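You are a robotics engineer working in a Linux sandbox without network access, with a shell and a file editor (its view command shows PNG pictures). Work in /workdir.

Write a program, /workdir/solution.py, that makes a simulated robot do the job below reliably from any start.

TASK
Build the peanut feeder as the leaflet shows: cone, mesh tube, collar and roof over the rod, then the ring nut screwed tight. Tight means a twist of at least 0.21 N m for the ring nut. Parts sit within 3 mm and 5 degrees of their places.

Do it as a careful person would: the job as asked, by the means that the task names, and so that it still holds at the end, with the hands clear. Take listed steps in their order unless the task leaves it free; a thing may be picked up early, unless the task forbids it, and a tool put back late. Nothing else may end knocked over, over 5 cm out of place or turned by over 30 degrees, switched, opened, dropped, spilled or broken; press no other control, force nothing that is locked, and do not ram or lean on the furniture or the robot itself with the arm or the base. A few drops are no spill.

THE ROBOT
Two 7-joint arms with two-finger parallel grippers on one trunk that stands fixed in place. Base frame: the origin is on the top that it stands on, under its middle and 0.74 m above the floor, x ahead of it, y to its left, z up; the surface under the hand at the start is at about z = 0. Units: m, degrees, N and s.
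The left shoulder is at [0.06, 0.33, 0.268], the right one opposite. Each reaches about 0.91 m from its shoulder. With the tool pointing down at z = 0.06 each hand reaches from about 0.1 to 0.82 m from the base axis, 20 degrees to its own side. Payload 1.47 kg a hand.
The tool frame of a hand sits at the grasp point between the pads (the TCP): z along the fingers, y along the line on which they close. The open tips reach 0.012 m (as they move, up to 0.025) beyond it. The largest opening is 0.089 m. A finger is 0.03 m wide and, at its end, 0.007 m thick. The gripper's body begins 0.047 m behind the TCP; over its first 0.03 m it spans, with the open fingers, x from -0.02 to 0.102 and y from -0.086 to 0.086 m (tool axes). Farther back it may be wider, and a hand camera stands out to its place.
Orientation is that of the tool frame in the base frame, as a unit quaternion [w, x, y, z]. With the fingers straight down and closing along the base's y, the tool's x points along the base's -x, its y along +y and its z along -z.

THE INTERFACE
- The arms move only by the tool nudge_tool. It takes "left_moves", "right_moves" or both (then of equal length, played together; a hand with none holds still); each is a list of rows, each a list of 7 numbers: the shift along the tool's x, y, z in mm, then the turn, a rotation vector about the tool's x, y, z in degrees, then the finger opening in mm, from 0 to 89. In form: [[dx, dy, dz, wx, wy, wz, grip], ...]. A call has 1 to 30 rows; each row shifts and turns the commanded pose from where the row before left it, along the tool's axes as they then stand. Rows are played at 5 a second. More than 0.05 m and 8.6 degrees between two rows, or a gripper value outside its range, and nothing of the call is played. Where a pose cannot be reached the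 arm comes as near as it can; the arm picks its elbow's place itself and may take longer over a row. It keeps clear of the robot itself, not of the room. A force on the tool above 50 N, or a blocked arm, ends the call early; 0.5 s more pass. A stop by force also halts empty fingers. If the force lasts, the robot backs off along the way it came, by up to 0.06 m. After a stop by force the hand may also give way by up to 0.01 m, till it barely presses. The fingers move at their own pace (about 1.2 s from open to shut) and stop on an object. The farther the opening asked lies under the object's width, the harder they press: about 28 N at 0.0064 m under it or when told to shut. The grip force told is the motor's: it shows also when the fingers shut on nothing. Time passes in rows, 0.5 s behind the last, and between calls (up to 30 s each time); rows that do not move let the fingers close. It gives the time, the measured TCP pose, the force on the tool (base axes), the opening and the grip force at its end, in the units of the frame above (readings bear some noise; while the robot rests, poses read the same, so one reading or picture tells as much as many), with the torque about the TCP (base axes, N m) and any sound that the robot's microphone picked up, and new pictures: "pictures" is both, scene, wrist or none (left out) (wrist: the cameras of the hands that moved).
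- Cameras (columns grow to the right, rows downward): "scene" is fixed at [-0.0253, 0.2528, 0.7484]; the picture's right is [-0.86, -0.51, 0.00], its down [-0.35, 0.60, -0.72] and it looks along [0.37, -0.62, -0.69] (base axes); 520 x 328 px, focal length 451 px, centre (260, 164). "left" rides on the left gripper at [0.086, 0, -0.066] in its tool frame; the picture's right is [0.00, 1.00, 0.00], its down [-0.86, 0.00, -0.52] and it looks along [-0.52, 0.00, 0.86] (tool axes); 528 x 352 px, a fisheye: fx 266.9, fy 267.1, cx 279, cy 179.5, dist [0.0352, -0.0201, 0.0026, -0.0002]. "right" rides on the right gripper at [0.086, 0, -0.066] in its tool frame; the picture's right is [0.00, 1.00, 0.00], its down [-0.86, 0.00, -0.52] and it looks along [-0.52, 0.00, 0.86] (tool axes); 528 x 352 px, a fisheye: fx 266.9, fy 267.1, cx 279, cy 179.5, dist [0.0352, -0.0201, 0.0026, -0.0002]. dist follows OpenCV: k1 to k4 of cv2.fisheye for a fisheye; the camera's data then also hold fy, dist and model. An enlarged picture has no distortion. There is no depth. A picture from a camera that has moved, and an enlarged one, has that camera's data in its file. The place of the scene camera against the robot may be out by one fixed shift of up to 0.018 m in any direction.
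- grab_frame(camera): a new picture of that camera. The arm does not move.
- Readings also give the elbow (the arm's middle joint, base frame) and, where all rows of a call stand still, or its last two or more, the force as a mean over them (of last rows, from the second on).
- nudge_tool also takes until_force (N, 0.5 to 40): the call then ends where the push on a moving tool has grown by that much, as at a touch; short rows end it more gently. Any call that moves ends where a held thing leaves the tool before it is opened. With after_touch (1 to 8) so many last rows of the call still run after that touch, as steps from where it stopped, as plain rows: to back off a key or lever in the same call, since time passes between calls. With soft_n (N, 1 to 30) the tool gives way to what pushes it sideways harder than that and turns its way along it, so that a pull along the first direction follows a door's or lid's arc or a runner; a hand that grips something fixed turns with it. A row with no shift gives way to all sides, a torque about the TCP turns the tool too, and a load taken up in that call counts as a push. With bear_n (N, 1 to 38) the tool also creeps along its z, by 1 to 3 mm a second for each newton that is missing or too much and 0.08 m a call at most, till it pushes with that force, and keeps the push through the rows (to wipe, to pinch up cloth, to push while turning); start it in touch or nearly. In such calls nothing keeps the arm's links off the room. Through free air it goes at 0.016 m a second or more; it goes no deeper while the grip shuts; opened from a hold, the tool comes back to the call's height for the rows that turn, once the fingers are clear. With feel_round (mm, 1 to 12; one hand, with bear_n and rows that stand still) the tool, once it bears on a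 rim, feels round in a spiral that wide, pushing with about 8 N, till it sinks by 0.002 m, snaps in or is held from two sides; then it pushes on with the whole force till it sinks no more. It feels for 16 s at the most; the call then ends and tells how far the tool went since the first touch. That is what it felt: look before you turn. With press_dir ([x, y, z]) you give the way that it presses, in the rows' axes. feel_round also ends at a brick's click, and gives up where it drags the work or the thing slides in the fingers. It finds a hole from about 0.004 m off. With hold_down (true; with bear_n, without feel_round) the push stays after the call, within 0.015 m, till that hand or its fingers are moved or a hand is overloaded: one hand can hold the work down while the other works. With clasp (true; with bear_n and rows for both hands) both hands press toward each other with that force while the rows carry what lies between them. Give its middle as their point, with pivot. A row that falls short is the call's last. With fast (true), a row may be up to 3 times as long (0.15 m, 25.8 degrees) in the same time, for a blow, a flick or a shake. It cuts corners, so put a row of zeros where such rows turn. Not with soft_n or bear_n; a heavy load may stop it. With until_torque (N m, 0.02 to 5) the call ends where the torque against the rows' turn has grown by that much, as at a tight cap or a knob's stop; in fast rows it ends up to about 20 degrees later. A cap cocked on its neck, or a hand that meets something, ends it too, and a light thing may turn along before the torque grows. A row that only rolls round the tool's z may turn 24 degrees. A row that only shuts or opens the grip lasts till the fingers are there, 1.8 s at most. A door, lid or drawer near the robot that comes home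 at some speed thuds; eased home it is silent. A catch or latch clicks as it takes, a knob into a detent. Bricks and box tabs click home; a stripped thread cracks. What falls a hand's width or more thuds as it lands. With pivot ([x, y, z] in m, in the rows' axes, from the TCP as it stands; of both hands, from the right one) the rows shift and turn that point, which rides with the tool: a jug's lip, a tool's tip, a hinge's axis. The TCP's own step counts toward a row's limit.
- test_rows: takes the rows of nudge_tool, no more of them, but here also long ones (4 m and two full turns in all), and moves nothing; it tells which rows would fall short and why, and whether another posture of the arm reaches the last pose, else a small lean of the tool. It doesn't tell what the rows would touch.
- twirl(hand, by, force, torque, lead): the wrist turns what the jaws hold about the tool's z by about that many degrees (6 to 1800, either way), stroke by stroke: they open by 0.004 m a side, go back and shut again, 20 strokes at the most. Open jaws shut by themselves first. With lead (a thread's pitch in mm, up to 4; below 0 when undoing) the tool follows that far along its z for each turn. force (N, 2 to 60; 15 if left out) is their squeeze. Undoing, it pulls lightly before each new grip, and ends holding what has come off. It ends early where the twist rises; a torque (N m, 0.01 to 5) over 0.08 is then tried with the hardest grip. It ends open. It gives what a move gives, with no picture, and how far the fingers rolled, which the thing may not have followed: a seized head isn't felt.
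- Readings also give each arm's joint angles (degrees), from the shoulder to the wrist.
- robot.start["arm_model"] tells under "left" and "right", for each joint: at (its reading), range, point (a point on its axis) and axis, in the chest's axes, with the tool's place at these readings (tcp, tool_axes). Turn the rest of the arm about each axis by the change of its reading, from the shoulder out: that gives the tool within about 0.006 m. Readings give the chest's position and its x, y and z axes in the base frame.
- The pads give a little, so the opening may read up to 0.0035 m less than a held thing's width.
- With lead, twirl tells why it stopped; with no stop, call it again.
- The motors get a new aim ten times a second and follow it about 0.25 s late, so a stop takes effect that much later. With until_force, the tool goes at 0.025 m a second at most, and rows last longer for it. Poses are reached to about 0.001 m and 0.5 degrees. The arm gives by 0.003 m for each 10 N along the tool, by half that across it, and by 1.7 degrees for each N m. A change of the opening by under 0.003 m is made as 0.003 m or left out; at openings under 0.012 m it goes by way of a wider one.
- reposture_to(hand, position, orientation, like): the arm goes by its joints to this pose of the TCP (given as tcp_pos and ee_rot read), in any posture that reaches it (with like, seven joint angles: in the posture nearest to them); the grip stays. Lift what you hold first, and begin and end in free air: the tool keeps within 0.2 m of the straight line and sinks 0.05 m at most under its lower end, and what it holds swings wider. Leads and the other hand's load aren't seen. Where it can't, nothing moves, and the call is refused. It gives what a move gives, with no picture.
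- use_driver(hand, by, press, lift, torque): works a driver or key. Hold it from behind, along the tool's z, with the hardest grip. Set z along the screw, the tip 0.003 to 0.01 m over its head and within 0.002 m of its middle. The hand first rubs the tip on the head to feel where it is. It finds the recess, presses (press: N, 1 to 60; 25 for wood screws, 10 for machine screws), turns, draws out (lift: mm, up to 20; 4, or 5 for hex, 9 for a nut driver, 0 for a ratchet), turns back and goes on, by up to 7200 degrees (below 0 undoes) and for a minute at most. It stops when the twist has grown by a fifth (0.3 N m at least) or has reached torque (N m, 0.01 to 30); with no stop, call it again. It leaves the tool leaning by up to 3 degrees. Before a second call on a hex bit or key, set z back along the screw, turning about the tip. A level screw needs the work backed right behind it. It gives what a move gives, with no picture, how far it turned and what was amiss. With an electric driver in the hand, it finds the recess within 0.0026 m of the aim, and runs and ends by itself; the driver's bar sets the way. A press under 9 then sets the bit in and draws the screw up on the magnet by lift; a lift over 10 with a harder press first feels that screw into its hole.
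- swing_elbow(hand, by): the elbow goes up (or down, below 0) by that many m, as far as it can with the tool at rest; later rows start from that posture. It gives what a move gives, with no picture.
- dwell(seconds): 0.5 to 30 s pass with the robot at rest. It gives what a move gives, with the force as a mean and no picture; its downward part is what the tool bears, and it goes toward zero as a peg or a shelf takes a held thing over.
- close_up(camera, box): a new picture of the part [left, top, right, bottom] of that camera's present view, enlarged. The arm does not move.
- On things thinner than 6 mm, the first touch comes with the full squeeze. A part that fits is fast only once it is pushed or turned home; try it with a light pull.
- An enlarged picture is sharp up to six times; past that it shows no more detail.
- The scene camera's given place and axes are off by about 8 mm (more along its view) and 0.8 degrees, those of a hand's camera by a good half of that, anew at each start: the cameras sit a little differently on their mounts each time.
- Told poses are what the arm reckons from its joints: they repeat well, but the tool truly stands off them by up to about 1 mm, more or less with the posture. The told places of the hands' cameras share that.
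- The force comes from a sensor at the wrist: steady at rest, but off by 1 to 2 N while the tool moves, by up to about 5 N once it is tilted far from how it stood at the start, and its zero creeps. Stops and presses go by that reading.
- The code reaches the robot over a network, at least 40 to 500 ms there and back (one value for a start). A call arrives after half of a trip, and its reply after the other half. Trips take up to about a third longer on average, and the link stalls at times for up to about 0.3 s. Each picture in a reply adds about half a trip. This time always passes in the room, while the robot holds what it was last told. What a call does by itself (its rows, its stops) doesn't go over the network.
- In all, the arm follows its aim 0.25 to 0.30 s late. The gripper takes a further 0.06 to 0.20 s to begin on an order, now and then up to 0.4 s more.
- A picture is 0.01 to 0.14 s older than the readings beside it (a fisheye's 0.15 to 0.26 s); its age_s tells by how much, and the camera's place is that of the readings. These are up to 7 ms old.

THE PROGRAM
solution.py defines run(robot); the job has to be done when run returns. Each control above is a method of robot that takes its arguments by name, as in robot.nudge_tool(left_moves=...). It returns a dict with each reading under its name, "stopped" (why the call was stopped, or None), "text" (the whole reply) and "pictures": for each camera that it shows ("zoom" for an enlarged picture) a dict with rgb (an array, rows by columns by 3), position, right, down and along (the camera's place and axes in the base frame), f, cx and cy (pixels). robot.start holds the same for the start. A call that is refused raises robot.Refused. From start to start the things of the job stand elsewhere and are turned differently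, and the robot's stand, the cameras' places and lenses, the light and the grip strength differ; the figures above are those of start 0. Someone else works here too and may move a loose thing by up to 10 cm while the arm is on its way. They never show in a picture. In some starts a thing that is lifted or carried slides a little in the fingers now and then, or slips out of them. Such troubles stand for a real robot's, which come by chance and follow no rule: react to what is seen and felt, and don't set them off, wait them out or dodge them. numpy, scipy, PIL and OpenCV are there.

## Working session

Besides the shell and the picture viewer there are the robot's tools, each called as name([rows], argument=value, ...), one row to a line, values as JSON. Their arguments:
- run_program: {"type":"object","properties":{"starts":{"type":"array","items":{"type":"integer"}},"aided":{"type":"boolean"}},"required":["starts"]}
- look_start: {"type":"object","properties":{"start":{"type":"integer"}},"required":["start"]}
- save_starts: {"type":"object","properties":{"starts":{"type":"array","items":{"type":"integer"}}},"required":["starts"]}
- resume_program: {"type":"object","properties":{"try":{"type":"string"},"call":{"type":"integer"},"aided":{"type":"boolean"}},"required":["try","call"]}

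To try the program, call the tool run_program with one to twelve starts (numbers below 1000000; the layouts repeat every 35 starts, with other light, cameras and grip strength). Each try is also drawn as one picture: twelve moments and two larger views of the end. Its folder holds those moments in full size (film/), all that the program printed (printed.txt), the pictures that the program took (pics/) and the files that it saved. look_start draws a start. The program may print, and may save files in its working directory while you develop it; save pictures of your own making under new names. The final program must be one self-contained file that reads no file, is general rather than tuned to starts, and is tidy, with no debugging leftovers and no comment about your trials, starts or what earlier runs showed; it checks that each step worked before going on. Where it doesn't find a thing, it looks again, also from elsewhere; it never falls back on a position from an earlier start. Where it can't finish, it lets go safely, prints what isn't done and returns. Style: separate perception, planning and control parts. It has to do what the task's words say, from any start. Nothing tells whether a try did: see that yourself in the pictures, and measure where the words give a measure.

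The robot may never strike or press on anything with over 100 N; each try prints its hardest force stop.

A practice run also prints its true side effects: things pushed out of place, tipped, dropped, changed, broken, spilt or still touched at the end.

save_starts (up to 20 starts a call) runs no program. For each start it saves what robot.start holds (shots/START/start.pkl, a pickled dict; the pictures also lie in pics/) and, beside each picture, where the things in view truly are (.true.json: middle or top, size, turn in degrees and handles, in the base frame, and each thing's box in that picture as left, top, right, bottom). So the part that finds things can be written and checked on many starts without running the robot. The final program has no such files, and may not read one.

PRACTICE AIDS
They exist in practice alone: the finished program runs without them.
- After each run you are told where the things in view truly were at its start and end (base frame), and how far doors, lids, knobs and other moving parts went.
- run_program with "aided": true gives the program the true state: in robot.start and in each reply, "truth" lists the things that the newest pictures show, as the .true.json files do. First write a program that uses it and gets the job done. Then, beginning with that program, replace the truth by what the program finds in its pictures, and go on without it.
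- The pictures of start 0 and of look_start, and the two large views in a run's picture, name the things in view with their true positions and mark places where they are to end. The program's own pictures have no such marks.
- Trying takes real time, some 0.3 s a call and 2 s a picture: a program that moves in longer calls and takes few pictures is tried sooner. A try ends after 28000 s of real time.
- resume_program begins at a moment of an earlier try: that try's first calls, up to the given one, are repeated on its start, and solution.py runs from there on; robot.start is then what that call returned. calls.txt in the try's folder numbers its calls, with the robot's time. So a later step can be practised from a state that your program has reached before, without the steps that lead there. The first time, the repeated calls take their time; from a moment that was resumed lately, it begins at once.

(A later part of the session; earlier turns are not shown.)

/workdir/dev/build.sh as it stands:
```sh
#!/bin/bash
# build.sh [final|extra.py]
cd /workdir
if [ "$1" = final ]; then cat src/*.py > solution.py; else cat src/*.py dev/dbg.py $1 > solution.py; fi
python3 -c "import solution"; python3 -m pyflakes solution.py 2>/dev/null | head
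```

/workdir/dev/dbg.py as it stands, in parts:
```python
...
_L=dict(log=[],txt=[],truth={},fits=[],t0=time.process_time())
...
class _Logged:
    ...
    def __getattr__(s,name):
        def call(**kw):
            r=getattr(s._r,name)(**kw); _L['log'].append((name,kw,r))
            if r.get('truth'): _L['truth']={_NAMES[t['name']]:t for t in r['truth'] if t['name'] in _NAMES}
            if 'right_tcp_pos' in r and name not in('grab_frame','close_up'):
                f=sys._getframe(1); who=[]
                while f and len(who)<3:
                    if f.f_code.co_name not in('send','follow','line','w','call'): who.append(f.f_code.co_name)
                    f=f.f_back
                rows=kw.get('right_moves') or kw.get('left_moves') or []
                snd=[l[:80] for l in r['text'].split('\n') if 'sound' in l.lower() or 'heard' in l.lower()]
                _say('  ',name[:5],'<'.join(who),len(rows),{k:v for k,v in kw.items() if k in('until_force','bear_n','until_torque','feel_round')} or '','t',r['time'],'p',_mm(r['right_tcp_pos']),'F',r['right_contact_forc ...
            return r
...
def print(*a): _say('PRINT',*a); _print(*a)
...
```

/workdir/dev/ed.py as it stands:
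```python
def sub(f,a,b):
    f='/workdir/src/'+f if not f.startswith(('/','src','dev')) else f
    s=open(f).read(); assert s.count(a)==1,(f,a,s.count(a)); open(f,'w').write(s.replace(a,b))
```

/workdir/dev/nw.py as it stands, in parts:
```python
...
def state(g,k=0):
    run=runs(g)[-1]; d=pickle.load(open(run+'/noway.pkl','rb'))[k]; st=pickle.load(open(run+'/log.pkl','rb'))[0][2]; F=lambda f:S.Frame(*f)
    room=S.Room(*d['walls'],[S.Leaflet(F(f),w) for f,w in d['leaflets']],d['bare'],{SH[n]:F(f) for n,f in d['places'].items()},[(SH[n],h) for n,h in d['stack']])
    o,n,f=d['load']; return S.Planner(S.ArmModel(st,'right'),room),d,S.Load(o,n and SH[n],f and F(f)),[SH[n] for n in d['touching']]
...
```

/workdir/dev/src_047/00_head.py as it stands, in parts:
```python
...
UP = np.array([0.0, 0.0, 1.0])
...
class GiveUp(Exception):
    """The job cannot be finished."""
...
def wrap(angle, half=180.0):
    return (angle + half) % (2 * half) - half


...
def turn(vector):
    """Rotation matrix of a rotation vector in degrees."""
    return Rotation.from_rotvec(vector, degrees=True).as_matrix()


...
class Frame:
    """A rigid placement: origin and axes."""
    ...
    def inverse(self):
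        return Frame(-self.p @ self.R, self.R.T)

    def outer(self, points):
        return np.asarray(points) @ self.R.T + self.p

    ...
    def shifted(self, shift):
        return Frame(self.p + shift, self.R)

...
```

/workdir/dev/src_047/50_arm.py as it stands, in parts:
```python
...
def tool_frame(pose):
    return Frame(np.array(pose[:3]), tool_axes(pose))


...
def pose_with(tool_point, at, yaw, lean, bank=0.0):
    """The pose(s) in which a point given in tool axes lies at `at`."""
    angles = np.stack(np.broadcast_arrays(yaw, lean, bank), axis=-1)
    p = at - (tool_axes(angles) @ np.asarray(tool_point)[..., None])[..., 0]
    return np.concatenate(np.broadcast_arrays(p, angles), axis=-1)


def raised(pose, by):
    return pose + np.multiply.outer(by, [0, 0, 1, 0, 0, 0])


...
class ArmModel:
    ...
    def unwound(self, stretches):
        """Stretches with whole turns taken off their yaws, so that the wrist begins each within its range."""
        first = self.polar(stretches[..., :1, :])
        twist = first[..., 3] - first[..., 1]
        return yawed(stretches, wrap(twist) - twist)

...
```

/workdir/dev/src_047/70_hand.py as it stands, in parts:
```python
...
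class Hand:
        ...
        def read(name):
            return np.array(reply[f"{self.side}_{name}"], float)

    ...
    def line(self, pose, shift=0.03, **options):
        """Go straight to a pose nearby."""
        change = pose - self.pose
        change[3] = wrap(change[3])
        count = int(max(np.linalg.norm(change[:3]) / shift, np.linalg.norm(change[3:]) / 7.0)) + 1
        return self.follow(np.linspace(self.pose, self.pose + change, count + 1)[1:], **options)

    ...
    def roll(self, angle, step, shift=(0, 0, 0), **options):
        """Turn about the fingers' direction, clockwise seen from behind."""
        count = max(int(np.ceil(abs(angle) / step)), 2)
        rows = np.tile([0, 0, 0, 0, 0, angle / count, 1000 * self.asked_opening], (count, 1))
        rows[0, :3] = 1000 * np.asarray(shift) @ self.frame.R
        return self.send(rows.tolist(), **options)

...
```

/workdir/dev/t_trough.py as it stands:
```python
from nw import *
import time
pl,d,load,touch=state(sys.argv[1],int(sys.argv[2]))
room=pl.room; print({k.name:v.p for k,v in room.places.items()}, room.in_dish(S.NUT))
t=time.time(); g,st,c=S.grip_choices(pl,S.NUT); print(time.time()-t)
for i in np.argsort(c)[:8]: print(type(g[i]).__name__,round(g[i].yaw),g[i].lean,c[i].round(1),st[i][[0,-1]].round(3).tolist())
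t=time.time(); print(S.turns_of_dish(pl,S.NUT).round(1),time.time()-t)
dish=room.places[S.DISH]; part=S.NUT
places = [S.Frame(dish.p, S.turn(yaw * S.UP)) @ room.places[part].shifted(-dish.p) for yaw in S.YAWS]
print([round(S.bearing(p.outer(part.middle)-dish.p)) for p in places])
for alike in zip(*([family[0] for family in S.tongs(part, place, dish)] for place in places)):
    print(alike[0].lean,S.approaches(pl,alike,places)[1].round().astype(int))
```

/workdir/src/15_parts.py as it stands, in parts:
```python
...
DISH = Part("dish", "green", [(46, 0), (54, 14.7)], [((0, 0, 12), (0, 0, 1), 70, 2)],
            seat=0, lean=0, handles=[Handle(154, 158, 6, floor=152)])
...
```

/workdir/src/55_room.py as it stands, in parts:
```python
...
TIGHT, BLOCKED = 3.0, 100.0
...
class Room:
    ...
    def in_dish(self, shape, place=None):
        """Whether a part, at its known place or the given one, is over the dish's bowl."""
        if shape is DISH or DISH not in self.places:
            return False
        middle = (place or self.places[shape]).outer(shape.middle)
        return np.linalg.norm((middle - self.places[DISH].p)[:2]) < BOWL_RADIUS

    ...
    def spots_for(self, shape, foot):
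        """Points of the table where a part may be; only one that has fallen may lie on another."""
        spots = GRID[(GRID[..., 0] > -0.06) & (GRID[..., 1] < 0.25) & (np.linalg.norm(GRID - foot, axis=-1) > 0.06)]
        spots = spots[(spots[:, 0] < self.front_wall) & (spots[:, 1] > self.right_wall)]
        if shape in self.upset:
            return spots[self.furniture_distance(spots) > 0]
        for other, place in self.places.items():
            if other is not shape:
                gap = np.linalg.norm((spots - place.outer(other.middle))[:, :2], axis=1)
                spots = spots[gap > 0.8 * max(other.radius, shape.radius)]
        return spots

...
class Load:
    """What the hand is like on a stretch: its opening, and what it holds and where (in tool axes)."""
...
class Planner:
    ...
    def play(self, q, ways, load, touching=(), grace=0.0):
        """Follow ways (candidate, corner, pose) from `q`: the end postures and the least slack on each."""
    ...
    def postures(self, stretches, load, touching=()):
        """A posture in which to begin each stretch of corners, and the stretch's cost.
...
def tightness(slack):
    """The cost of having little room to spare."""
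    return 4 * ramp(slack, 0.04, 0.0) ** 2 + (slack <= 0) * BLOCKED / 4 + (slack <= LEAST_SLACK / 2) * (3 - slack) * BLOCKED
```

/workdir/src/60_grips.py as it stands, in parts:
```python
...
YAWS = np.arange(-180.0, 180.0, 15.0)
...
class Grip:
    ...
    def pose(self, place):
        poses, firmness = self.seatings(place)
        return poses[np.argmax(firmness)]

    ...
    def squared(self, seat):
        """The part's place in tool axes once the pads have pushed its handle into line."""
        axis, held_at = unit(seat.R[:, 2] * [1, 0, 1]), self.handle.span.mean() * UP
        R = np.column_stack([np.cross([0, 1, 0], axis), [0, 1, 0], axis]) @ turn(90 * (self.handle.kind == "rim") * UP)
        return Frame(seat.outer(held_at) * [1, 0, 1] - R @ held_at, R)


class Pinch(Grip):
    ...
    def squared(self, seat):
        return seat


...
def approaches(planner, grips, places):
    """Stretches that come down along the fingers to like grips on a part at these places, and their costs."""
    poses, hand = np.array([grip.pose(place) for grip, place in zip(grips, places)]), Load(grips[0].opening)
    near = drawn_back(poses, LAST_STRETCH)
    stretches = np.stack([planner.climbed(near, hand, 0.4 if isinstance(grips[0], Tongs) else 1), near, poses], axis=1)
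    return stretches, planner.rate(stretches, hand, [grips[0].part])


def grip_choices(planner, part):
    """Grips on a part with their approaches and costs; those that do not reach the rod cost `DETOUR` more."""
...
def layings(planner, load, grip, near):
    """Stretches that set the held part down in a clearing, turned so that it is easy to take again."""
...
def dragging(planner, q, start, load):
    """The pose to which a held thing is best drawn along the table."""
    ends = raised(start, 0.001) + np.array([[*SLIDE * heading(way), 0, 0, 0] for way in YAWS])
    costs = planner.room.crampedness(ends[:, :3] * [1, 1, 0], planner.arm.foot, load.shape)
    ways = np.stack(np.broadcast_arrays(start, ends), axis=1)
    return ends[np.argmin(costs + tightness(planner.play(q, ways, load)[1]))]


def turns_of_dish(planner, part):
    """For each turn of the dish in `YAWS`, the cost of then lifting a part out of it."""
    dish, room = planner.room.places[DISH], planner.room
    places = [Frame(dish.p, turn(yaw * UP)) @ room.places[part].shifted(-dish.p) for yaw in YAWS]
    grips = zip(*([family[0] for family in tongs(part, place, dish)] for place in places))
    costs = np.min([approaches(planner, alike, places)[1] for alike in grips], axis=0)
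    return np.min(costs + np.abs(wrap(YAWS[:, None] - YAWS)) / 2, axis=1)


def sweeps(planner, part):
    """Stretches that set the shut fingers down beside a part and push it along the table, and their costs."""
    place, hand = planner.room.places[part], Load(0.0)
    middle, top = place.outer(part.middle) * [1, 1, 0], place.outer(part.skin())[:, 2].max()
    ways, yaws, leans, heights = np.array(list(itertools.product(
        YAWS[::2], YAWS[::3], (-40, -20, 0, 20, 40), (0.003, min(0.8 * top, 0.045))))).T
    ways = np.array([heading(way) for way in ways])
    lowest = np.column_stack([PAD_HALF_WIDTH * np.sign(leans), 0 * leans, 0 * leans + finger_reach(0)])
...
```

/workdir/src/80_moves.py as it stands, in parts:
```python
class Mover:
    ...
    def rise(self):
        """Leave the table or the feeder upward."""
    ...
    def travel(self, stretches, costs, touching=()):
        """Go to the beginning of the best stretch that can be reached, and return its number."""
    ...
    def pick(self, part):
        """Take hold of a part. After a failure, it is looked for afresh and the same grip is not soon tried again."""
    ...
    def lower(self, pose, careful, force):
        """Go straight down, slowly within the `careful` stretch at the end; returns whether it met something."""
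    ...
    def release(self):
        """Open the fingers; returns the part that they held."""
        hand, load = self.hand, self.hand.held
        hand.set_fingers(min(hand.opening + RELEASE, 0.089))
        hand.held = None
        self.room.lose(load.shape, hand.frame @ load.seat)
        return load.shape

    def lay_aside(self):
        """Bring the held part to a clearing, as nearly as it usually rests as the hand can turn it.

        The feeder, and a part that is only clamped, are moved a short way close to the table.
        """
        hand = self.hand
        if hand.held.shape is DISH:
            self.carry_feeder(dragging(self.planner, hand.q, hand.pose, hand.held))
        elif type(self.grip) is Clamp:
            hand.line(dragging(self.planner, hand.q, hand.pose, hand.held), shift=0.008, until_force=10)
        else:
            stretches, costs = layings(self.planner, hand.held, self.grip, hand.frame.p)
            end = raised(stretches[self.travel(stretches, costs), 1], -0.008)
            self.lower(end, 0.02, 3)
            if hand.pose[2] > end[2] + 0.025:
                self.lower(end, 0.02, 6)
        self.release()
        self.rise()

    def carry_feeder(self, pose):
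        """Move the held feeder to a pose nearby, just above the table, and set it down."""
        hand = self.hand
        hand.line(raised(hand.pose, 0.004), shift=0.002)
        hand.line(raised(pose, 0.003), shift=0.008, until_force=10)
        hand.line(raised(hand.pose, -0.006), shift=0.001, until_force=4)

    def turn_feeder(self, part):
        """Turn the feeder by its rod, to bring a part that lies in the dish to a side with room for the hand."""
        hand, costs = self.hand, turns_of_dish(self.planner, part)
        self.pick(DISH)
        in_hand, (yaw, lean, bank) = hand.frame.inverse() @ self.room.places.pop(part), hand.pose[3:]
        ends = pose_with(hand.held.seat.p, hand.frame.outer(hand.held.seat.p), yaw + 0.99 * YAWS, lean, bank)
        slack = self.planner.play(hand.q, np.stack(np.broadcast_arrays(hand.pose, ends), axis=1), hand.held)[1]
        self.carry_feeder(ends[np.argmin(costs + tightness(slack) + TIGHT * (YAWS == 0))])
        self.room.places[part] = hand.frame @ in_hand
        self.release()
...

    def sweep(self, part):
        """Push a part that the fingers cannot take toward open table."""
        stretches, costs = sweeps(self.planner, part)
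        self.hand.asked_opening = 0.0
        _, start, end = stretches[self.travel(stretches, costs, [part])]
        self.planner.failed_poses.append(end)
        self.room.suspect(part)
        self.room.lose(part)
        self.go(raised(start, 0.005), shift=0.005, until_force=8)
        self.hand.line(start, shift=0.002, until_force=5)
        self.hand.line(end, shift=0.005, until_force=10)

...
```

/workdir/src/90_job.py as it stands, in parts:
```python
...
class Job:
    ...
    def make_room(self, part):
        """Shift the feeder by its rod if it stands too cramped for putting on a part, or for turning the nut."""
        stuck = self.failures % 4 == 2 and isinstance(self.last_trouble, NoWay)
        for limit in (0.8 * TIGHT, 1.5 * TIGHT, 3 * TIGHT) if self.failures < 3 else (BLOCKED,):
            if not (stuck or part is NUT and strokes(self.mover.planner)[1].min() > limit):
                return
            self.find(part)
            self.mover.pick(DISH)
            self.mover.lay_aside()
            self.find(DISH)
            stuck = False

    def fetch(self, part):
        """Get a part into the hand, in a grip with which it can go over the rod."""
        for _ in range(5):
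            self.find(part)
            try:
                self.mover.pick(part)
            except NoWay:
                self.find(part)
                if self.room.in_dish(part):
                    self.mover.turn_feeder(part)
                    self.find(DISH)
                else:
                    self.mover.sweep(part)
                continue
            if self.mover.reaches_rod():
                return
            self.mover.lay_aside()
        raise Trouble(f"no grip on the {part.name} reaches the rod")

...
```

```bash
cd /workdir && awk -F'[][]' '$2>=134' runs/050_start164/dbg.txt | grep -v "fit <lambda>" | grep -v "pass_through\|go_by_joints\|arrived" | cut -c1-190 | head -90; grep "fit <lambda> ring" runs/050_start164/dbg.txt | awk '$9>0.45' | cut -c1-160 | head -50; grep "fit <lambda> dish" runs/050_start164/dbg.txt | head -20
```

```text
[134] route to [236.0, -0.0, 197.0, 43.0, 15.0, 0.0] cost 0.0 min 0.0 total 0.1  cpu 58
[140]    nudge go<pick<fetch 5 {'until_force': 10} t 605.4 p [225.2, -9.7, 141.1] F [-0.5, 1.8, 1.1] Tz 0.0 w 25.6 stopped in row 3 (right hand): the force on the tool changed by as much as 
[140] PRINT Trying again to ring nut: the hand did not get through (stopped in row 3 (right hand): the force on the tool changed by as much as was asked; the commanded pose now lies on the r
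[141]    nudge rise<travel<view 4  t 607.4 p [230.8, -5.5, 197.0] F [-0.2, 0.3, -0.1] Tz 0.01 w 26.0  
[141] route to [208.0, 2.0, 303.0, 66.0, 12.0, 0.0] cost 0.8 min 0.8 total 0.8  cpu 59
[145] route to [219.0, -72.0, 237.0, -105.0, 0.0, 0.0] cost 3.7 min 3.7 total 4.0  cpu 72
[151]    nudge go<pick<make_room 1 {'until_force': 10} t 632.5 p [218.4, -72.6, 227.3] F [-0.5, 0.2, -0.2] Tz 0.0 w 26.0  
[153]    nudge go<pick<make_room 1  t 634.1 p [217.9, -71.3, 207.2] F [-0.3, 0.3, -0.2] Tz -0.01 w 26.0  
[154]    nudge go<reach_in<pick 7 {'until_force': 8} t 636.3 p [219.6, -71.5, 177.0] F [-0.4, 0.2, -0.3] Tz 0.01 w 26.0  
[155]    nudge reach_in<pick<make_room 1  t 637.2 p [218.8, -71.3, 177.0] F [-0.4, 0.4, -0.1] Tz 0.01 w 26.0  
[156]    nudge set_fingers<pick<make_room 1  t 638.8 p [219.0, -71.4, 176.9] F [0.9, 0.0, 0.0] Tz 0.0 w 5.7  
[157]    nudge carry_feeder<lay_aside<make_room 3  t 640.2 p [218.1, -71.9, 179.1] F [-0.5, 0.2, -5.3] Tz 0.0 w 5.7  
[158]    nudge carry_feeder<lay_aside<make_room 10 {'until_force': 10} t 643.9 p [273.2, -124.3, 182.7] F [-0.3, 0.3, -5.3] Tz -0.01 w 5.7  
[159]    nudge carry_feeder<lay_aside<make_room 7 {'until_force': 4} t 646.1 p [273.1, -124.1, 177.1] F [-0.2, 0.4, -4.1] Tz 0.0 w 5.7  
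[160]    nudge set_fingers<release<lay_aside 1  t 647.2 p [273.1, -124.1, 176.3] F [-0.5, 0.2, -0.2] Tz 0.0 w 22.1  
[161]    nudge rise<lay_aside<make_room 3  t 648.6 p [272.6, -124.7, 216.3] F [-0.3, 0.4, -0.1] Tz 0.0 w 22.1  
[161] route to [307.0, -87.0, 303.0, 44.0, 12.0, 0.0] cost 0.8 min 0.8 total 1.0  cpu 73
[166] route to [197.0, -36.0, 195.0, 43.0, 0.0, 0.0] cost 11.2 min 8.8 total 12.9  cpu 76
[170] route to [183.0, -42.0, 192.0, 137.0, 40.0, 0.0] cost 22.6 min 22.5 total 23.7  cpu 86
[175] route to [189.0, -48.0, 192.0, 137.0, 40.0, 0.0] cost 22.5 min 22.4 total 23.4  cpu 91
[180]    nudge go<pick<fetch 4 {'until_force': 10} t 693.0 p [214.8, -72.4, 82.5] F [-0.8, 0.6, 0.0] Tz 0.0 w 69.3  
[182]    nudge go<pick<fetch 1  t 694.5 p [225.2, -82.0, 67.9] F [-0.9, 0.3, 0.0] Tz 0.03 w 69.3  
[183]    nudge go<reach_in<pick 7 {'until_force': 8} t 696.7 p [239.8, -93.4, 43.8] F [-0.7, 0.5, -0.1] Tz 0.0 w 69.3  
[184]    nudge reach_in<pick<fetch 1  t 697.6 p [238.8, -94.2, 44.8] F [-0.6, 0.3, 0.3] Tz 0.01 w 69.3  
[185]    nudge set_fingers<pick<fetch 1  t 699.6 p [238.6, -94.1, 45.3] F [-1.8, 0.6, 1.8] Tz -0.11 w 14.7  
[186]    nudge rise<travel<lay_aside 14  t 703.5 p [140.0, -2.4, 227.1] F [-0.6, 0.4, -0.3] Tz 0.0 w 12.8  
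[186] route to [187.0, 44.0, 218.0, 150.0, -20.0, 0.0] cost 2.3 min 2.3 total 3.0  cpu 92
[189]    nudge lower<lay_aside<fetch 30 {'until_force': 3} t 713.9 p [187.3, 44.0, 68.0] F [-0.3, 0.2, -0.4] Tz 0.0 w 12.4  
[190]    nudge lower<lay_aside<fetch 6 {'until_force': 3} t 715.9 p [187.5, 44.0, 38.0] F [-0.3, 0.3, -0.4] Tz 0.01 w 12.4  
[191]    nudge lower<lay_aside<fetch 30 {'until_force': 3} t 718.6 p [187.7, 44.5, 34.1] F [-0.2, 0.2, 0.4] Tz 0.0 w 12.4 stopped in row 10 (right hand): the force on the tool changed by as 
[192]    nudge set_fingers<release<lay_aside 1  t 720.0 p [187.6, 44.5, 34.1] F [-0.2, 0.4, 0.1] Tz 0.01 w 28.8  
[193]    nudge rise<lay_aside<fetch 9  t 722.6 p [196.1, 38.8, 197.2] F [-0.4, 0.4, -0.3] Tz 0.01 w 28.8  
[193] route to [165.0, 42.0, 307.0, 74.0, 0.0, 0.0] cost 0.0 min 0.0 total 0.1  cpu 93
[197] route to [181.0, 68.0, 194.0, 63.0, 0.0, 0.0] cost 1.5 min 1.2 total 1.6  cpu 104
[201]    nudge go<pick<fetch 4 {'until_force': 10} t 747.5 p [180.7, 68.1, 75.0] F [-0.5, 0.4, 0.0] Tz 0.0 w 42.8  
[203]    nudge go<pick<fetch 1  t 749.0 p [180.9, 68.7, 54.9] F [-0.4, 0.4, 0.1] Tz 0.0 w 42.8  
[204]    nudge go<reach_in<pick 6 {'until_force': 8} t 751.0 p [181.4, 67.8, 29.3] F [-0.4, 0.3, 0.1] Tz -0.01 w 42.8  
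[205]    nudge reach_in<pick<fetch 10 {'until_force': 3} t 753.3 p [182.0, 67.8, 23.7] F [-0.3, 0.3, 0.2] Tz -0.01 w 42.8 stopped in row 8 (right hand): the force on the tool changed by as m
[206]    nudge reach_in<pick<fetch 1  t 754.3 p [181.0, 67.6, 24.4] F [-0.3, 0.5, -0.2] Tz -0.01 w 42.8  
[207]    nudge set_fingers<pick<fetch 1  t 755.6 p [181.1, 67.9, 24.8] F [-0.6, 0.5, 0.1] Tz -0.01 w 29.6  
[208]    nudge rise<travel<view 11  t 757.4 p [181.6, 68.1, 83.6] F [-0.2, 0.3, -0.3] Tz 0.0 w 0.0 stopped in row 5 (right hand): the held thing left the tool; the commanded pose is now the 
[209]    nudge set_fingers<release<check_hold 1  t 758.7 p [181.6, 68.4, 83.6] F [-0.4, 0.3, -0.2] Tz 0.0 w 16.0  
[209] PRINT Trying again to ring nut: the ring nut slipped out of the fingers.
[210]    nudge rise<travel<view 7  t 761.1 p [181.1, 67.5, 195.3] F [-0.5, 0.3, -0.2] Tz -0.01 w 16.0  
[210] route to [174.0, 52.0, 307.0, 73.0, 0.0, 0.0] cost 0.0 min 0.0 total 0.0  cpu 105
[213] route to [184.0, 73.0, 194.0, 57.0, 0.0, 0.0] cost 1.5 min 1.1 total 1.6  cpu 117
[217]    nudge go<pick<fetch 4 {'until_force': 10} t 785.1 p [183.3, 72.3, 74.9] F [-0.3, 0.3, -0.1] Tz -0.01 w 42.8  
[219]    nudge go<pick<fetch 1  t 786.6 p [184.5, 72.5, 54.7] F [-0.4, 0.1, 0.0] Tz 0.0 w 42.8  
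[220]    nudge go<reach_in<pick 6 {'until_force': 8} t 788.6 p [184.5, 74.3, 30.4] F [-0.6, 0.3, -0.3] Tz 0.0 w 42.8  
[221]    nudge reach_in<pick<fetch 12 {'until_force': 3} t 791.2 p [183.7, 73.1, 23.5] F [-0.5, 0.4, -0.1] Tz -0.01 w 42.8 stopped in row 9 (right hand): the force on the tool changed by as 
[222]    nudge reach_in<pick<fetch 1  t 792.2 p [184.7, 72.5, 24.8] F [-0.6, 0.4, -0.4] Tz -0.01 w 42.8  
[223]    nudge set_fingers<pick<fetch 1  t 793.8 p [184.9, 73.0, 24.9] F [-0.6, 0.6, 1.1] Tz -0.01 w 29.6  
[224]    nudge rise<travel<view 11  t 796.9 p [184.9, 73.3, 219.3] F [-0.6, 0.1, -0.4] Tz -0.01 w 29.6  
[224] route to [293.0, -103.0, 314.0, 58.0, 12.0, 0.0] cost 0.8 min 0.8 total 0.9  cpu 118
[227] route to [289.0, -113.0, 274.0, -120.0, -104.0, 0.0] cost 0.0 min 0.0 total 3.3 JOINTS [[5, -24, 33, 121, 8, 92, -24], [-33, -9, 65, 126, 3, 47, 14], [-83, -68, 119, 87, -17, 142, 112]
[236]    nudge go<thread<put_on 3  t 814.0 p [289.1, -113.3, 206.9] F [-0.7, 0.5, -0.3] Tz 0.13 w 29.2  
[237] fit measure_over_rod ring nut [280.7, -128.9, 187.9] match 0.73 err [-0.6, 0.8, 0.4] tilt 2.1/3 yaw 144/138.0
[237] fit measure_over_rod dish [280.4, -128.9, 0.1] match 0.82 err [-0.4, 0.2, 0.1] tilt 0.2/0
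[239]    nudge go<lower_to_seat<thread 1  t 816.4 p [289.3, -112.9, 184.2] F [-0.6, 0.7, -0.5] Tz 0.12 w 29.2  
[240]    nudge lower_to_seat<thread<put_on 1  t 817.3 p [290.4, -113.8, 182.8] F [-0.7, 0.6, -0.6] Tz 0.12 w 29.2  
[241]    nudge lower<lower_to_seat<thread 19 {'until_force': 4} t 821.2 p [289.9, -114.0, 173.8] F [-0.6, 0.4, 0.3] Tz 0.13 w 29.2 stopped in row 16 (right hand): the force on the tool chang
[242]    nudge set_fingers<release<thread 1  t 822.6 p [289.2, -113.4, 173.6] F [-0.6, 0.5, 0.0] Tz 0.11 w 44.7  
[243]    nudge rise<travel<view 7  t 824.8 p [289.0, -114.5, 294.0] F [-0.8, 0.5, -0.2] Tz 0.13 w 44.7  
[243] route to [298.0, -101.0, 334.0, -120.0, -2.0, 0.0] cost 0.8 min 0.8 total 3.7 JOINTS [[-98, -50, 142, 85, -21, 149, 134], [-26, -40, 59, 117, -5, 114, 147], [22, -29, 17, 125, 7, 85, 1
[251] fit measure_on_feeder dish [280.5, -129.3, 0.2] match 0.94 err [-1.4, 0.0, 0.2] tilt 0.2/0
[252] fit measure_on_feeder ring nut [280.7, -129.4, 154.5] match 0.76 err [-1.4, -0.3, -0.0] tilt 0.5/0 yaw 138/138.0
[252] route to [298.0, -101.0, 334.0, -120.0, -2.0, 0.0] cost 0.8 min 0.8 total 0.8  cpu 123
[254] fit measure_on_feeder dish [280.2, -129.3, 0.2] match 0.95 err [-1.6, 0.0, 0.2] tilt 0.3/0
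[255] fit measure_on_feeder ring nut [280.7, -129.3, 153.1] match 0.76 err [-1.3, -0.1, -1.4] tilt 0.5/0 yaw 138/138.0
[255] route to [281.0, -129.0, 253.0, -45.0, 0.0, 0.0] cost 1.0 min 1.0 total 2.4  cpu 124
[259]    nudge go<meet_ring<run_down 13  t 849.2 p [281.0, -129.4, 232.1] F [-0.5, 0.5, -0.2] Tz 0.01 w 39.9  
[260]    nudge go<take_ring<run_down 5 {'until_force': 8} t 851.6 p [280.4, -128.7, 191.5] F [-0.3, 0.4, -0.3] Tz 0.0 w 39.9  
[261]    nudge set_fingers<take_ring<run_down 1  t 853.2 p [280.5, -128.8, 191.5] F [0.2, -1.0, 0.1] Tz 0.0 w 30.0  
[262]    nudge roll<run_down<screw_on 2 {'bear_n': 5, 'until_torque': 0.08} t 854.3 p [280.8, -128.6, 191.5] F [-0.7, -3.0, 6.1] Tz 0.02 w 30.0  
[263]    nudge set_fingers<run_down<screw_on 1  t 855.9 p [280.8, -129.0, 191.3] F [-0.3, 0.4, -0.4] Tz -0.01 w 39.7  
[265]    nudge roll<run_down<screw_on 8  t 858.4 p [280.6, -129.1, 188.0] F [-0.3, 0.3, -0.3] Tz 0.0 w 39.7  
[266]    nudge go<take_ring<run_down 1 {'until_force': 8} t 859.4 p [280.3, -129.4, 192.0] F [-0.5, 0.4, -0.3] Tz 0.0 w 39.7  
[267]    nudge set_fingers<take_ring<run_down 1  t 861.1 p [280.3, -129.4, 191.9] F [-0.2, 0.5, -0.4] Tz -0.01 w 5.7  
[268]    nudge roll<run_down<screw_on 8 {'bear_n': 5, 'until_torque': 0.08} t 863.9 p [281.5, -128.5, 191.7] F [0.3, 0.9, 2.9] Tz 0.03 w 5.7  
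[269]    nudge set_fingers<run_down<screw_on 1  t 865.5 p [280.6, -129.5, 189.2] F [-0.4, 0.6, -0.3] Tz 0.0 w 39.9  
[271]    nudge roll<run_down<screw_on 8  t 868.1 p [280.6, -129.5, 189.3] F [-0.5, 0.6, -0.4] Tz 0.0 w 39.9  
[272]    nudge go<take_ring<run_down 1 {'until_force': 8} t 869.0 p [280.7, -129.3, 191.3] F [-0.3, 0.4, -0.4] Tz 0.0 w 39.9  
[273]    nudge set_fingers<take_ring<run_down 1  t 870.6 p [281.0, -129.0, 191.4] F [0.2, 1.1, -0.3] Tz -0.01 w 30.0  
[274]    nudge roll<run_down<screw_on 8 {'bear_n': 5, 'until_torque': 0.08} t 874.1 p [281.1, -128.8, 191.0] F [-0.5, 0.7, 3.8] Tz 0.03 w 30.0  
[275]    nudge set_fingers<run_down<screw_on 1  t 875.2 p [280.6, -129.4, 188.2] F [-0.1, 0.4, -0.3] Tz -0.01 w 39.7  
[277]    nudge roll<run_down<screw_on 8  t 877.8 p [280.9, -129.4, 188.6] F [-0.3, 0.5, -0.1] Tz -0.01 w 39.7  
[278]    nudge go<take_ring<run_down 1 {'until_force': 8} t 878.8 p [281.0, -129.0, 190.9] F [-0.4, 0.3, -0.4] Tz 0.0 w 39.7  
[279]    nudge set_fingers<take_ring<run_down 1  t 880.5 p [280.7, -128.9, 191.7] F [-0.1, 1.1, -0.5] Tz -0.01 w 5.7  
[280]    nudge roll<run_down<screw_on 8 {'bear_n': 5, 'until_torque': 0.08} t 883.3 p [281.1, -128.7, 191.4] F [-0.8, -0.1, 5.7] Tz 0.03 w 5.7  
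[281]    nudge set_fingers<run_down<screw_on 1  t 885.7 p [281.1, -128.7, 191.4] F [-0.2, 0.5, -0.5] Tz 0.0 w 39.9  
[5] fit <lambda> ring nut [211.4, -35.2, 26.0] match 0.25 err [-6.1, -1.2, 3.3] tilt 104.0/98 yaw -165/-42.0
[5] fit <lambda> ring nut [197.2, -34.5, 5.5] match 0.35 err [-1.2, 2.8, 7.0] tilt 2.7/98 yaw 6/-42.0
[5] fit <lambda> ring nut [206.6, -28.9, 30.7] match 0.30 err [-6.2, -0.7, 2.9] tilt 120.2/98 yaw 167/-42.0
[5] fit <lambda> ring nut [202.3, -34.3, 9.4] match 0.33 err [-6.0, 2.5, 8.5] tilt 29.0/98 yaw 38/-42.0
[5] fit <lambda> ring nut [183.0, -45.7, 31.7] match 0.34 err [-1.6, 0.4, 3.3] tilt 122.2/98 yaw 80/-42.0
[5] fit <lambda> ring nut [206.4, -37.8, 10.1] match 0.24 err [-2.5, -0.4, 8.9] tilt 30.7/98 yaw 1/-42.0
[5] fit <lambda> ring nut [180.7, -44.4, 13.6] match 0.41 err [-1.3, 1.9, 0.4] tilt 75.7/98 yaw -88/-42.0
[5] fit <lambda> ring nut [189.7, -40.7, 39.0] match 0.21 err [0.0, -0.1, 4.1] tilt 150.2/98 yaw 76/-42.0
[5] fit <lambda> ring nut [182.3, -40.6, 12.0] match 0.44 err [-0.6, 2.3, 3.8] tilt 60.0/98 yaw -118/-42.0
[5] fit <lambda> ring nut [197.6, -39.4, 7.8] match 0.26 err [-4.2, 3.1, 8.6] tilt 15.5/98 yaw -149/-42.0
[5] fit <lambda> ring nut [209.4, -30.5, 13.0] match 0.28 err [-5.4, 1.7, 4.9] tilt 59.7/98 yaw 17/-42.0
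[5] fit <lambda> ring nut [209.7, -24.1, 36.4] match 0.33 err [-1.5, 7.1, 4.8] tilt 134.3/98 yaw -151/-42.0
[8] fit <lambda> ring nut [180.5, -48.0, 22.3] match 0.68 err [-2.2, 0.2, 1.2] tilt 99.2/98 yaw -40/-42.0
[8] fit <lambda> ring nut [211.9, -48.2, 5.0] match 0.09 err [12.9, -10.2, 6.5] tilt 0.1/98 yaw 150/-42.0
[8] fit <lambda> ring nut [182.9, -43.6, 30.7] match 0.54 err [-2.4, -0.6, -0.1] tilt 131.3/98 yaw 87/-42.0
[8] fit <lambda> ring nut [179.7, -49.4, 19.8] match 0.42 err [-3.2, -1.2, -2.1] tilt 101.4/98 yaw 116/-42.0
[8] fit <lambda> ring nut [225.4, -60.5, 13.1] match 0.08 err [11.4, -14.6, 4.8] tilt 59.9/98 yaw -28/-42.0
[8] fit <lambda> ring nut [228.9, -51.8, 26.9] match 0.37 err [13.2, -15.8, -1.0] tilt 120.3/98 yaw 114/-42.0
[8] fit <lambda> ring nut [179.3, -44.4, 16.4] match 0.50 err [-2.1, 1.4, 1.7] tilt 80.4/98 yaw -85/-42.0
[8] fit <lambda> ring nut [215.8, -44.6, 33.9] match 0.18 err [5.2, 0.2, 1.7] tilt 136.5/98 yaw -144/-42.0
[8] fit <lambda> ring nut [220.6, -59.0, 13.0] match 0.13 err [7.1, -12.5, 4.8] tilt 60.0/98 yaw 43/-42.0
[8] fit <lambda> ring nut [225.1, -57.9, 14.1] match 0.08 err [7.9, -15.3, 1.1] tilt 75.0/98 yaw -14/-42.0
[8] fit <lambda> ring nut [186.2, -49.8, 31.4] match 0.47 err [-1.1, -0.1, 3.0] tilt 122.3/98 yaw -1/-42.0
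[8] fit <lambda> ring nut [220.9, -59.6, 11.5] match 0.16 err [14.8, -9.9, 7.3] tilt 44.8/98 yaw -99/-42.0
[145] fit <lambda> ring nut [175.9, -59.0, 21.8] match 0.70 err [-1.2, -0.8, 0.4] tilt 99.8/98 yaw -23/-26.0
[145] fit <lambda> ring nut [185.9, -45.5, 4.7] match 0.41 err [-4.4, -1.1, 6.2] tilt 1.5/98 yaw 24/-26.0
[145] fit <lambda> ring nut [177.8, -57.7, 16.4] match 0.35 err [0.5, 0.7, 1.8] tilt 80.0/98 yaw -60/-26.0
[145] fit <lambda> ring nut [182.1, -48.5, 39.2] match 0.36 err [-0.0, -0.3, 3.9] tilt 152.8/98 yaw 91/-26.0
[145] fit <lambda> ring nut [182.3, -58.8, 31.6] match 0.50 err [0.1, -0.6, 2.8] tilt 123.6/98 yaw 16/-26.0
[145] fit <lambda> ring nut [181.5, -49.6, 38.2] match 0.46 err [-2.0, 1.5, 3.2] tilt 150.5/98 yaw 15/-26.0
[145] fit <lambda> ring nut [181.3, -62.1, 24.2] match 0.37 err [-0.1, -1.3, 1.3] tilt 104.6/98 yaw 132/-26.0
[145] fit <lambda> ring nut [175.7, -58.0, 28.7] match 0.34 err [-2.3, -1.4, 1.9] tilt 117.1/98 yaw 100/-26.0
[145] fit <lambda> ring nut [175.9, -59.0, 20.9] match 0.71 err [-1.1, -0.7, 0.5] tilt 97.0/98 yaw -28/-26.0
[145] fit <lambda> ring nut [174.8, -59.3, 25.6] match 0.33 err [-2.8, -3.1, -1.2] tilt 116.9/98 yaw 120/-26.0
[145] fit <lambda> ring nut [175.5, -60.9, 15.8] match 0.38 err [-2.6, -1.5, -2.9] tilt 92.2/98 yaw 141/-26.0
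[145] fit <lambda> ring nut [175.9, -59.2, 19.5] match 0.38 err [-0.9, -0.8, 0.5] tilt 92.8/98 yaw 132/-26.0
[170] fit <lambda> ring nut [230.6, -111.5, 21.3] match 0.77 err [-1.4, -0.3, 0.2] tilt 99.1/98 yaw -25/-26.0
[170] fit <lambda> ring nut [260.5, -105.1, 5.0] match 0.09 err [15.5, -8.2, 6.5] tilt 0.1/98 yaw 149/-26.0
[170] fit <lambda> ring nut [230.2, -112.4, 20.2] match 0.47 err [-1.9, -1.4, -1.8] tilt 101.9/98 yaw 131/-26.0
[170] fit <lambda> ring nut [231.3, -107.5, 28.4] match 0.65 err [-1.7, -2.2, -2.5] tilt 131.7/98 yaw 104/-26.0
[170] fit <lambda> ring nut [227.5, -106.7, 14.0] match 0.46 err [-2.0, 1.2, 0.5] tilt 76.6/98 yaw -79/-26.0
[170] fit <lambda> ring nut [239.0, -110.2, 33.8] match 0.48 err [0.0, -0.1, 2.7] tilt 132.1/98 yaw 21/-26.0
[170] fit <lambda> ring nut [261.0, -98.6, 33.8] match 0.29 err [3.1, 2.0, 1.6] tilt 136.6/98 yaw -127/-26.0
[170] fit <lambda> ring nut [230.8, -112.1, 19.5] match 0.48 err [-1.6, -0.3, -0.5] tilt 95.9/98 yaw 136/-26.0
[170] fit <lambda> ring nut [231.6, -106.7, 29.1] match 0.53 err [-1.6, -2.2, -2.5] tilt 134.1/98 yaw 122/-26.0
[170] fit <lambda> ring nut [230.7, -111.5, 20.7] match 0.76 err [-1.3, -0.2, 0.4] tilt 96.7/98 yaw -29/-26.0
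[170] fit <lambda> ring nut [257.1, -108.5, 11.1] match 0.46 err [3.6, 2.4, 3.8] tilt 56.8/98 yaw -130/-26.0
[170] fit <lambda> ring nut [257.6, -114.9, 12.8] match 0.36 err [5.1, -0.7, 0.0] tilt 74.3/98 yaw -148/-26.0
[181] fit <lambda> ring nut [229.8, -110.8, 21.7] match 0.44 err [-1.8, 0.1, 1.0] tilt 98.1/98 yaw -28/-26.0
[197] fit <lambda> ring nut [170.6, 47.5, 11.4] match 0.68 err [-1.0, -0.5, -0.1] tilt 103.4/104 yaw 153/-28.0
[4] fit <lambda> dish [218.0, -71.8, 0.0] match 0.85 err [-2.2, -0.5, 0.0] tilt 0.2/0
[19] fit <lambda> dish [218.2, -94.8, 0.1] match 0.21 err [-1.8, -23.8, 0.1] tilt 0.0/0
[21] fit <lambda> dish [218.6, -71.7, -0.1] match 0.87 err [-1.5, -0.4, -0.1] tilt 0.2/0
[35] fit <lambda> dish [250.3, -69.1, -0.0] match 0.05 err [30.3, 2.0, -0.0] tilt 0.1/0
[36] fit <lambda> dish [152.7, -174.0, -0.1] match 0.01 err [-67.3, -102.9, -0.1] tilt 0.0/0
[39] fit <lambda> dish [228.8, -86.7, -0.1] match 0.13 err [8.8, -15.6, -0.1] tilt 0.0/0
[42] fit <lambda> dish [235.0, -81.4, -0.1] match 0.10 err [15.1, -10.4, -0.1] tilt 0.0/0
[43] fit <lambda> dish [219.3, -1.9, 0.1] match 0.16 err [-0.7, 69.0, 0.1] tilt 0.0/0
[47] fit <lambda> dish [69.2, -57.5, 0.1] match 0.08 err [-150.8, 13.5, 0.1] tilt 0.0/0
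[50] fit <lambda> dish [235.2, -81.1, 0.2] match 0.13 err [15.1, -10.0, 0.2] tilt 0.1/0
[51] fit <lambda> dish [553.5, -163.1, -0.0] match 0.28 err [333.6, -92.1, -0.0] tilt 0.0/0
[52] fit <lambda> dish [98.5, -23.1, 0.0] match 0.02 err [-121.5, 47.9, 0.0] tilt 0.0/0
[53] fit <lambda> dish [574.0, -259.8, -0.1] match 0.04 err [354.0, -188.8, -0.1] tilt 0.1/0
[56] fit <lambda> dish [274.3, -64.4, -0.0] match 0.00 err [54.3, 6.6, -0.0] tilt 0.0/0
[57] fit <lambda> dish [557.5, 48.7, 0.1] match 0.09 err [337.5, 119.6, 0.1] tilt 0.0/0
[58] fit <lambda> dish [553.2, -179.5, -0.0] match 0.15 err [333.3, -108.6, -0.0] tilt 0.0/0
[62] fit <lambda> dish [243.4, -83.4, -0.0] match 0.10 err [23.4, -12.3, -0.0] tilt 0.0/0
[63] fit <lambda> dish [88.5, -21.8, 0.0] match 0.07 err [-131.5, 49.1, 0.0] tilt 0.0/0
[70] fit <lambda> dish [223.8, -89.4, 0.1] match 0.11 err [3.8, -18.3, 0.1] tilt 0.1/0
[73] fit <lambda> dish [236.6, -74.9, -0.2] match 0.23 err [16.9, -3.8, -0.2] tilt 0.2/0
```

```bash
cd /workdir && awk -F'[][]' '$2>=120 && $2<=150' runs/050_start164/dbg.txt | grep "fit <lambda> dish" | cut -c1-150; grep -h "fit <lambda> dish" runs/045*/dbg.txt runs/047_start1[25]*/dbg.txt runs/047_start162/dbg.txt | sed 's/.*match //' | awk '{print int($1*10)/10}' | sort | uniq -c
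```

```text
[122] fit <lambda> dish [247.7, -89.3, -0.0] match 0.08 err [27.7, -18.2, -0.0] tilt 0.0/0
[123] fit <lambda> dish [96.5, -40.1, 0.1] match 0.12 err [-123.5, 30.9, 0.1] tilt 0.0/0
[126] fit <lambda> dish [202.6, -97.8, 0.0] match 0.04 err [-17.5, -26.7, 0.0] tilt 0.1/0
[127] fit <lambda> dish [258.8, -47.5, -0.0] match 0.02 err [38.8, 23.5, -0.0] tilt 0.0/0
[133] fit <lambda> dish [230.9, -84.0, 0.0] match 0.14 err [10.9, -13.1, 0.0] tilt 0.0/0
[134] fit <lambda> dish [225.2, -162.7, 0.1] match 0.50 err [5.1, -91.8, 0.1] tilt 0.1/0
[139] fit <lambda> dish [241.6, -62.9, -0.1] match 0.07 err [21.6, 8.2, -0.1] tilt 0.1/0
[144] fit <lambda> dish [218.4, -71.7, -0.0] match 0.86 err [-1.5, -0.9, -0.0] tilt 0.2/0
     26 0
      1 0.1
      1 0.5
      4 0.6
     43 0.7
     91 0.8
     27 0.9
```

```bash
cd /workdir && PYTHONPATH=dev python3 - <<'E'
from ed import sub
s=open('src/80_moves.py').read()
a=s.index('    def lay_aside(self):'); b=s.index('    def sweep(self, part):')
new='''    def lay_aside(self):
        """Bring the held part to a clearing, as nearly as it usually rests as the hand can turn it.

        A part that is only clamped is drawn a short way along the table.
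        """
        hand = self.hand
        if type(self.grip) is Clamp:
            hand.line(dragging(self.planner, hand.q, hand.pose, hand.held), shift=0.008, until_force=10)
        else:
            stretches, costs = layings(self.planner, hand.held, self.grip, hand.frame.p)
            end = raised(stretches[self.travel(stretches, costs), 1], -0.008)
            self.lower(end, 0.02, 3)
            if hand.pose[2] > end[2] + 0.025:
                self.lower(end, 0.02, 6)
        self.release()
        self.rise()

    def move_feeder(self, turn_costs=None):
        """Lift the feeder a little by its rod, and shift it toward open table or, given their costs, turn it by one of `YAWS`."""
        hand, room = self.hand, self.room
        fallen_in = [shape for shape in room.places if room.in_dish(shape)]
        self.pick(DISH)
        riders = {shape: hand.frame.inverse() @ room.places.pop(shape) for shape in fallen_in}
        hand.line(raised(hand.pose, 0.004), shift=0.002)
        if turn_costs is None:
            end = dragging(self.planner, hand.q, hand.pose, hand.held)
        else:
            end = twirling(self.planner, hand.q, hand.pose, hand.held, turn_costs)
        hand.line(end, shift=0.008, until_force=10)
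        hand.line(raised(hand.pose, -0.008), shift=0.001, until_force=4)
        room.places.update({shape: hand.frame @ seat for shape, seat in riders.items()})
        self.release()
        self.rise()

'''
open('src/80_moves.py','w').write(s[:a]+new+s[b:])
sub('60_grips.py','''    costs = np.min([approaches(planner, alike, places)[1] for alike in grips], axis=0)
    return np.min(costs + np.abs(wrap(YAWS[:, None] - YAWS)) / 2, axis=1)
''','''    costs = np.min([approaches(planner, alike, places)[1] for alike in grips], axis=0)
    costs += 0.1 * (np.roll(costs, 1) + np.roll(costs, -1))
    return np.min(costs + np.abs(wrap(YAWS[:, None] - YAWS)) / 2, axis=1) + TIGHT * (YAWS == 0)


def twirling(planner, q, start, load, costs):
    """The pose to which a held thing is best turned on the spot, given the cost of each turn in `YAWS`."""
    ends = pose_with(load.seat.p, tool_frame(start).outer(load.seat.p), start[3] + np.maximum(YAWS, -179), *start[4:])
    ways = np.stack(np.broadcast_arrays(start, ends), axis=1)
    return ends[np.argmin(costs + tightness(planner.play(q, ways, load)[1]))]
''')
sub('60_grips.py','''    """For each turn of the dish in `YAWS`, the cost of then lifting a part out of it."""
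    dish, room = planner.room.places[DISH], planner.room
    places = [Frame(dish.p, turn(yaw * UP)) @ room.places[part].shifted(-dish.p) for yaw in YAWS]
''','''    """For each turn of the dish in `YAWS`, the cost of then lifting a part out of it, or of turning on to where that works."""
    dish = planner.room.places[DISH]
    places = [Frame(dish.p, turn(yaw * UP)) @ planner.room.places[part].shifted(-dish.p) for yaw in YAWS]
''')
sub('90_job.py','''            self.mover.pick(DISH)
            self.mover.lay_aside()
''','''            self.mover.move_feeder()
''')
sub('90_job.py','''                    self.mover.turn_feeder(part)
''','''                    costs = turns_of_dish(self.mover.planner, part)
                    self.mover.move_feeder(costs if costs.min() < BLOCKED else None)
''')
sub('55_room.py','''            if other is not shape:
                gap =''','''            if other is not shape and other not in self.upset:
                gap =''')
E
bash dev/build.sh; cd dev; OMP_NUM_THREADS=1 python3 t_trough.py 047_start164 0 | sed -n 10,12p; sed -n 1,60p tort.py
```

```text
Tongs 313 -45 351.1 [[0.132, 0.028, 0.192, 313.441, -45.0, 0.0], [0.185, -0.029, 0.044, 313.441, -45.0, 0.0]]
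[ 2.2  2.1  2.1  2.1  2.2  2.2  9.7 17.2 24.7 32.2 39.7 47.2 57.7 62.2 69.7 69.7 62.2 54.7 47.2 39.7 32.2 24.7 17.2  9.7] 0.48180675506591797
[-57, -42, -27, -12, 3, 18, 33, 48, 63, 78, 93, 108, 123, 138, 153, 168, -177, -162, -147, -132, -117, -102, -87, -72]

# practice only: drop each part a few times at random before it is threaded
_DROPS={CONE:3,TUBE:2,COLLAR:6,ROOF:4,NUT:4}; _rng=None; _thread=Mover.thread; Job.ATTEMPTS=30
def _drop(s):
    global _rng
    h=s.hand; part=h.held.shape; _rng=_rng or np.random.default_rng(int(1e4*abs(s.room.places[DISH].p[1])))
    if _DROPS[part]<=0: return _thread(s)
    _DROPS[part]-=1; d=s.room.places[DISH].p
    at=d+_rng.uniform(.05,.16)*heading(bearing(s.hand.arm.foot-d)+_rng.uniform(-130,130))
    lean=h.held.upright[0]+_rng.choice([0,_rng.uniform(-60,90),_rng.uniform(40,90)]); lean=np.clip(lean,-60,100)
    poses=pose_with(h.held.seat.p,at+_rng.uniform(.2,.3)*UP,YAWS,lean,0.); poses=raised(poses,np.maximum(s.planner.passing_height(h.held,poses)-poses[:,2],0))[:,None]
    s.travel(poses,s.planner.rate(poses,h.held)+_rng.random(len(poses)))
    s.release(); raise Lost(f"DROP the {part.name} slipped")
Mover.thread=_drop
```

```bash
cd /workdir && PYTHONPATH=dev python3 - <<'E'
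from ed import sub
sub('dev/dbg.py',"""            if r.get('truth'):""","""            if r.get('time',0)>_L.get('limit',1500) and not _L.get('over'): _L['over']=1; raise GiveUp('practice time limit')
            if r.get('truth'):""")
E
bash dev/build.sh; cd dev && OMP_NUM_THREADS=1 timeout 100 python3 - <<'E'
import sys; sys.path.insert(0,'/workdir')
from nw import *
pl,d,load,touch=state('047_start164',0)
room=pl.room; costs=S.turns_of_dish(pl,S.NUT)
g,st,c=S.grip_choices(pl,S.DISH); i=c.argmin(); pose=st[i,-1]; q,_=pl.postures(st[i:i+1],S.Load(.026),[S.DISH]); q=pl.play(q,pl.arm.unwound(st[i:i+1]),S.Load(.026),[S.DISH])[0][0]
pose=pl.arm.unwound(st[i:i+1])[0,-1]
ld=S.Load(.006,S.DISH,g[i].squared(S.tool_frame(pose).inverse()@room.places[S.DISH])); room.places.clear()
print(pose, S.twirling(pl,q,S.raised(pose,.004),ld,costs), S.dragging(pl,q,S.raised(pose,.004),ld))
E
```

```text
[   0.219   -0.071    0.177 -105.       0.       0.   ] [ 0.219 -0.071  0.181 60.     0.     0.   ] [   0.284   -0.109    0.182 -105.       0.       0.   ]
```

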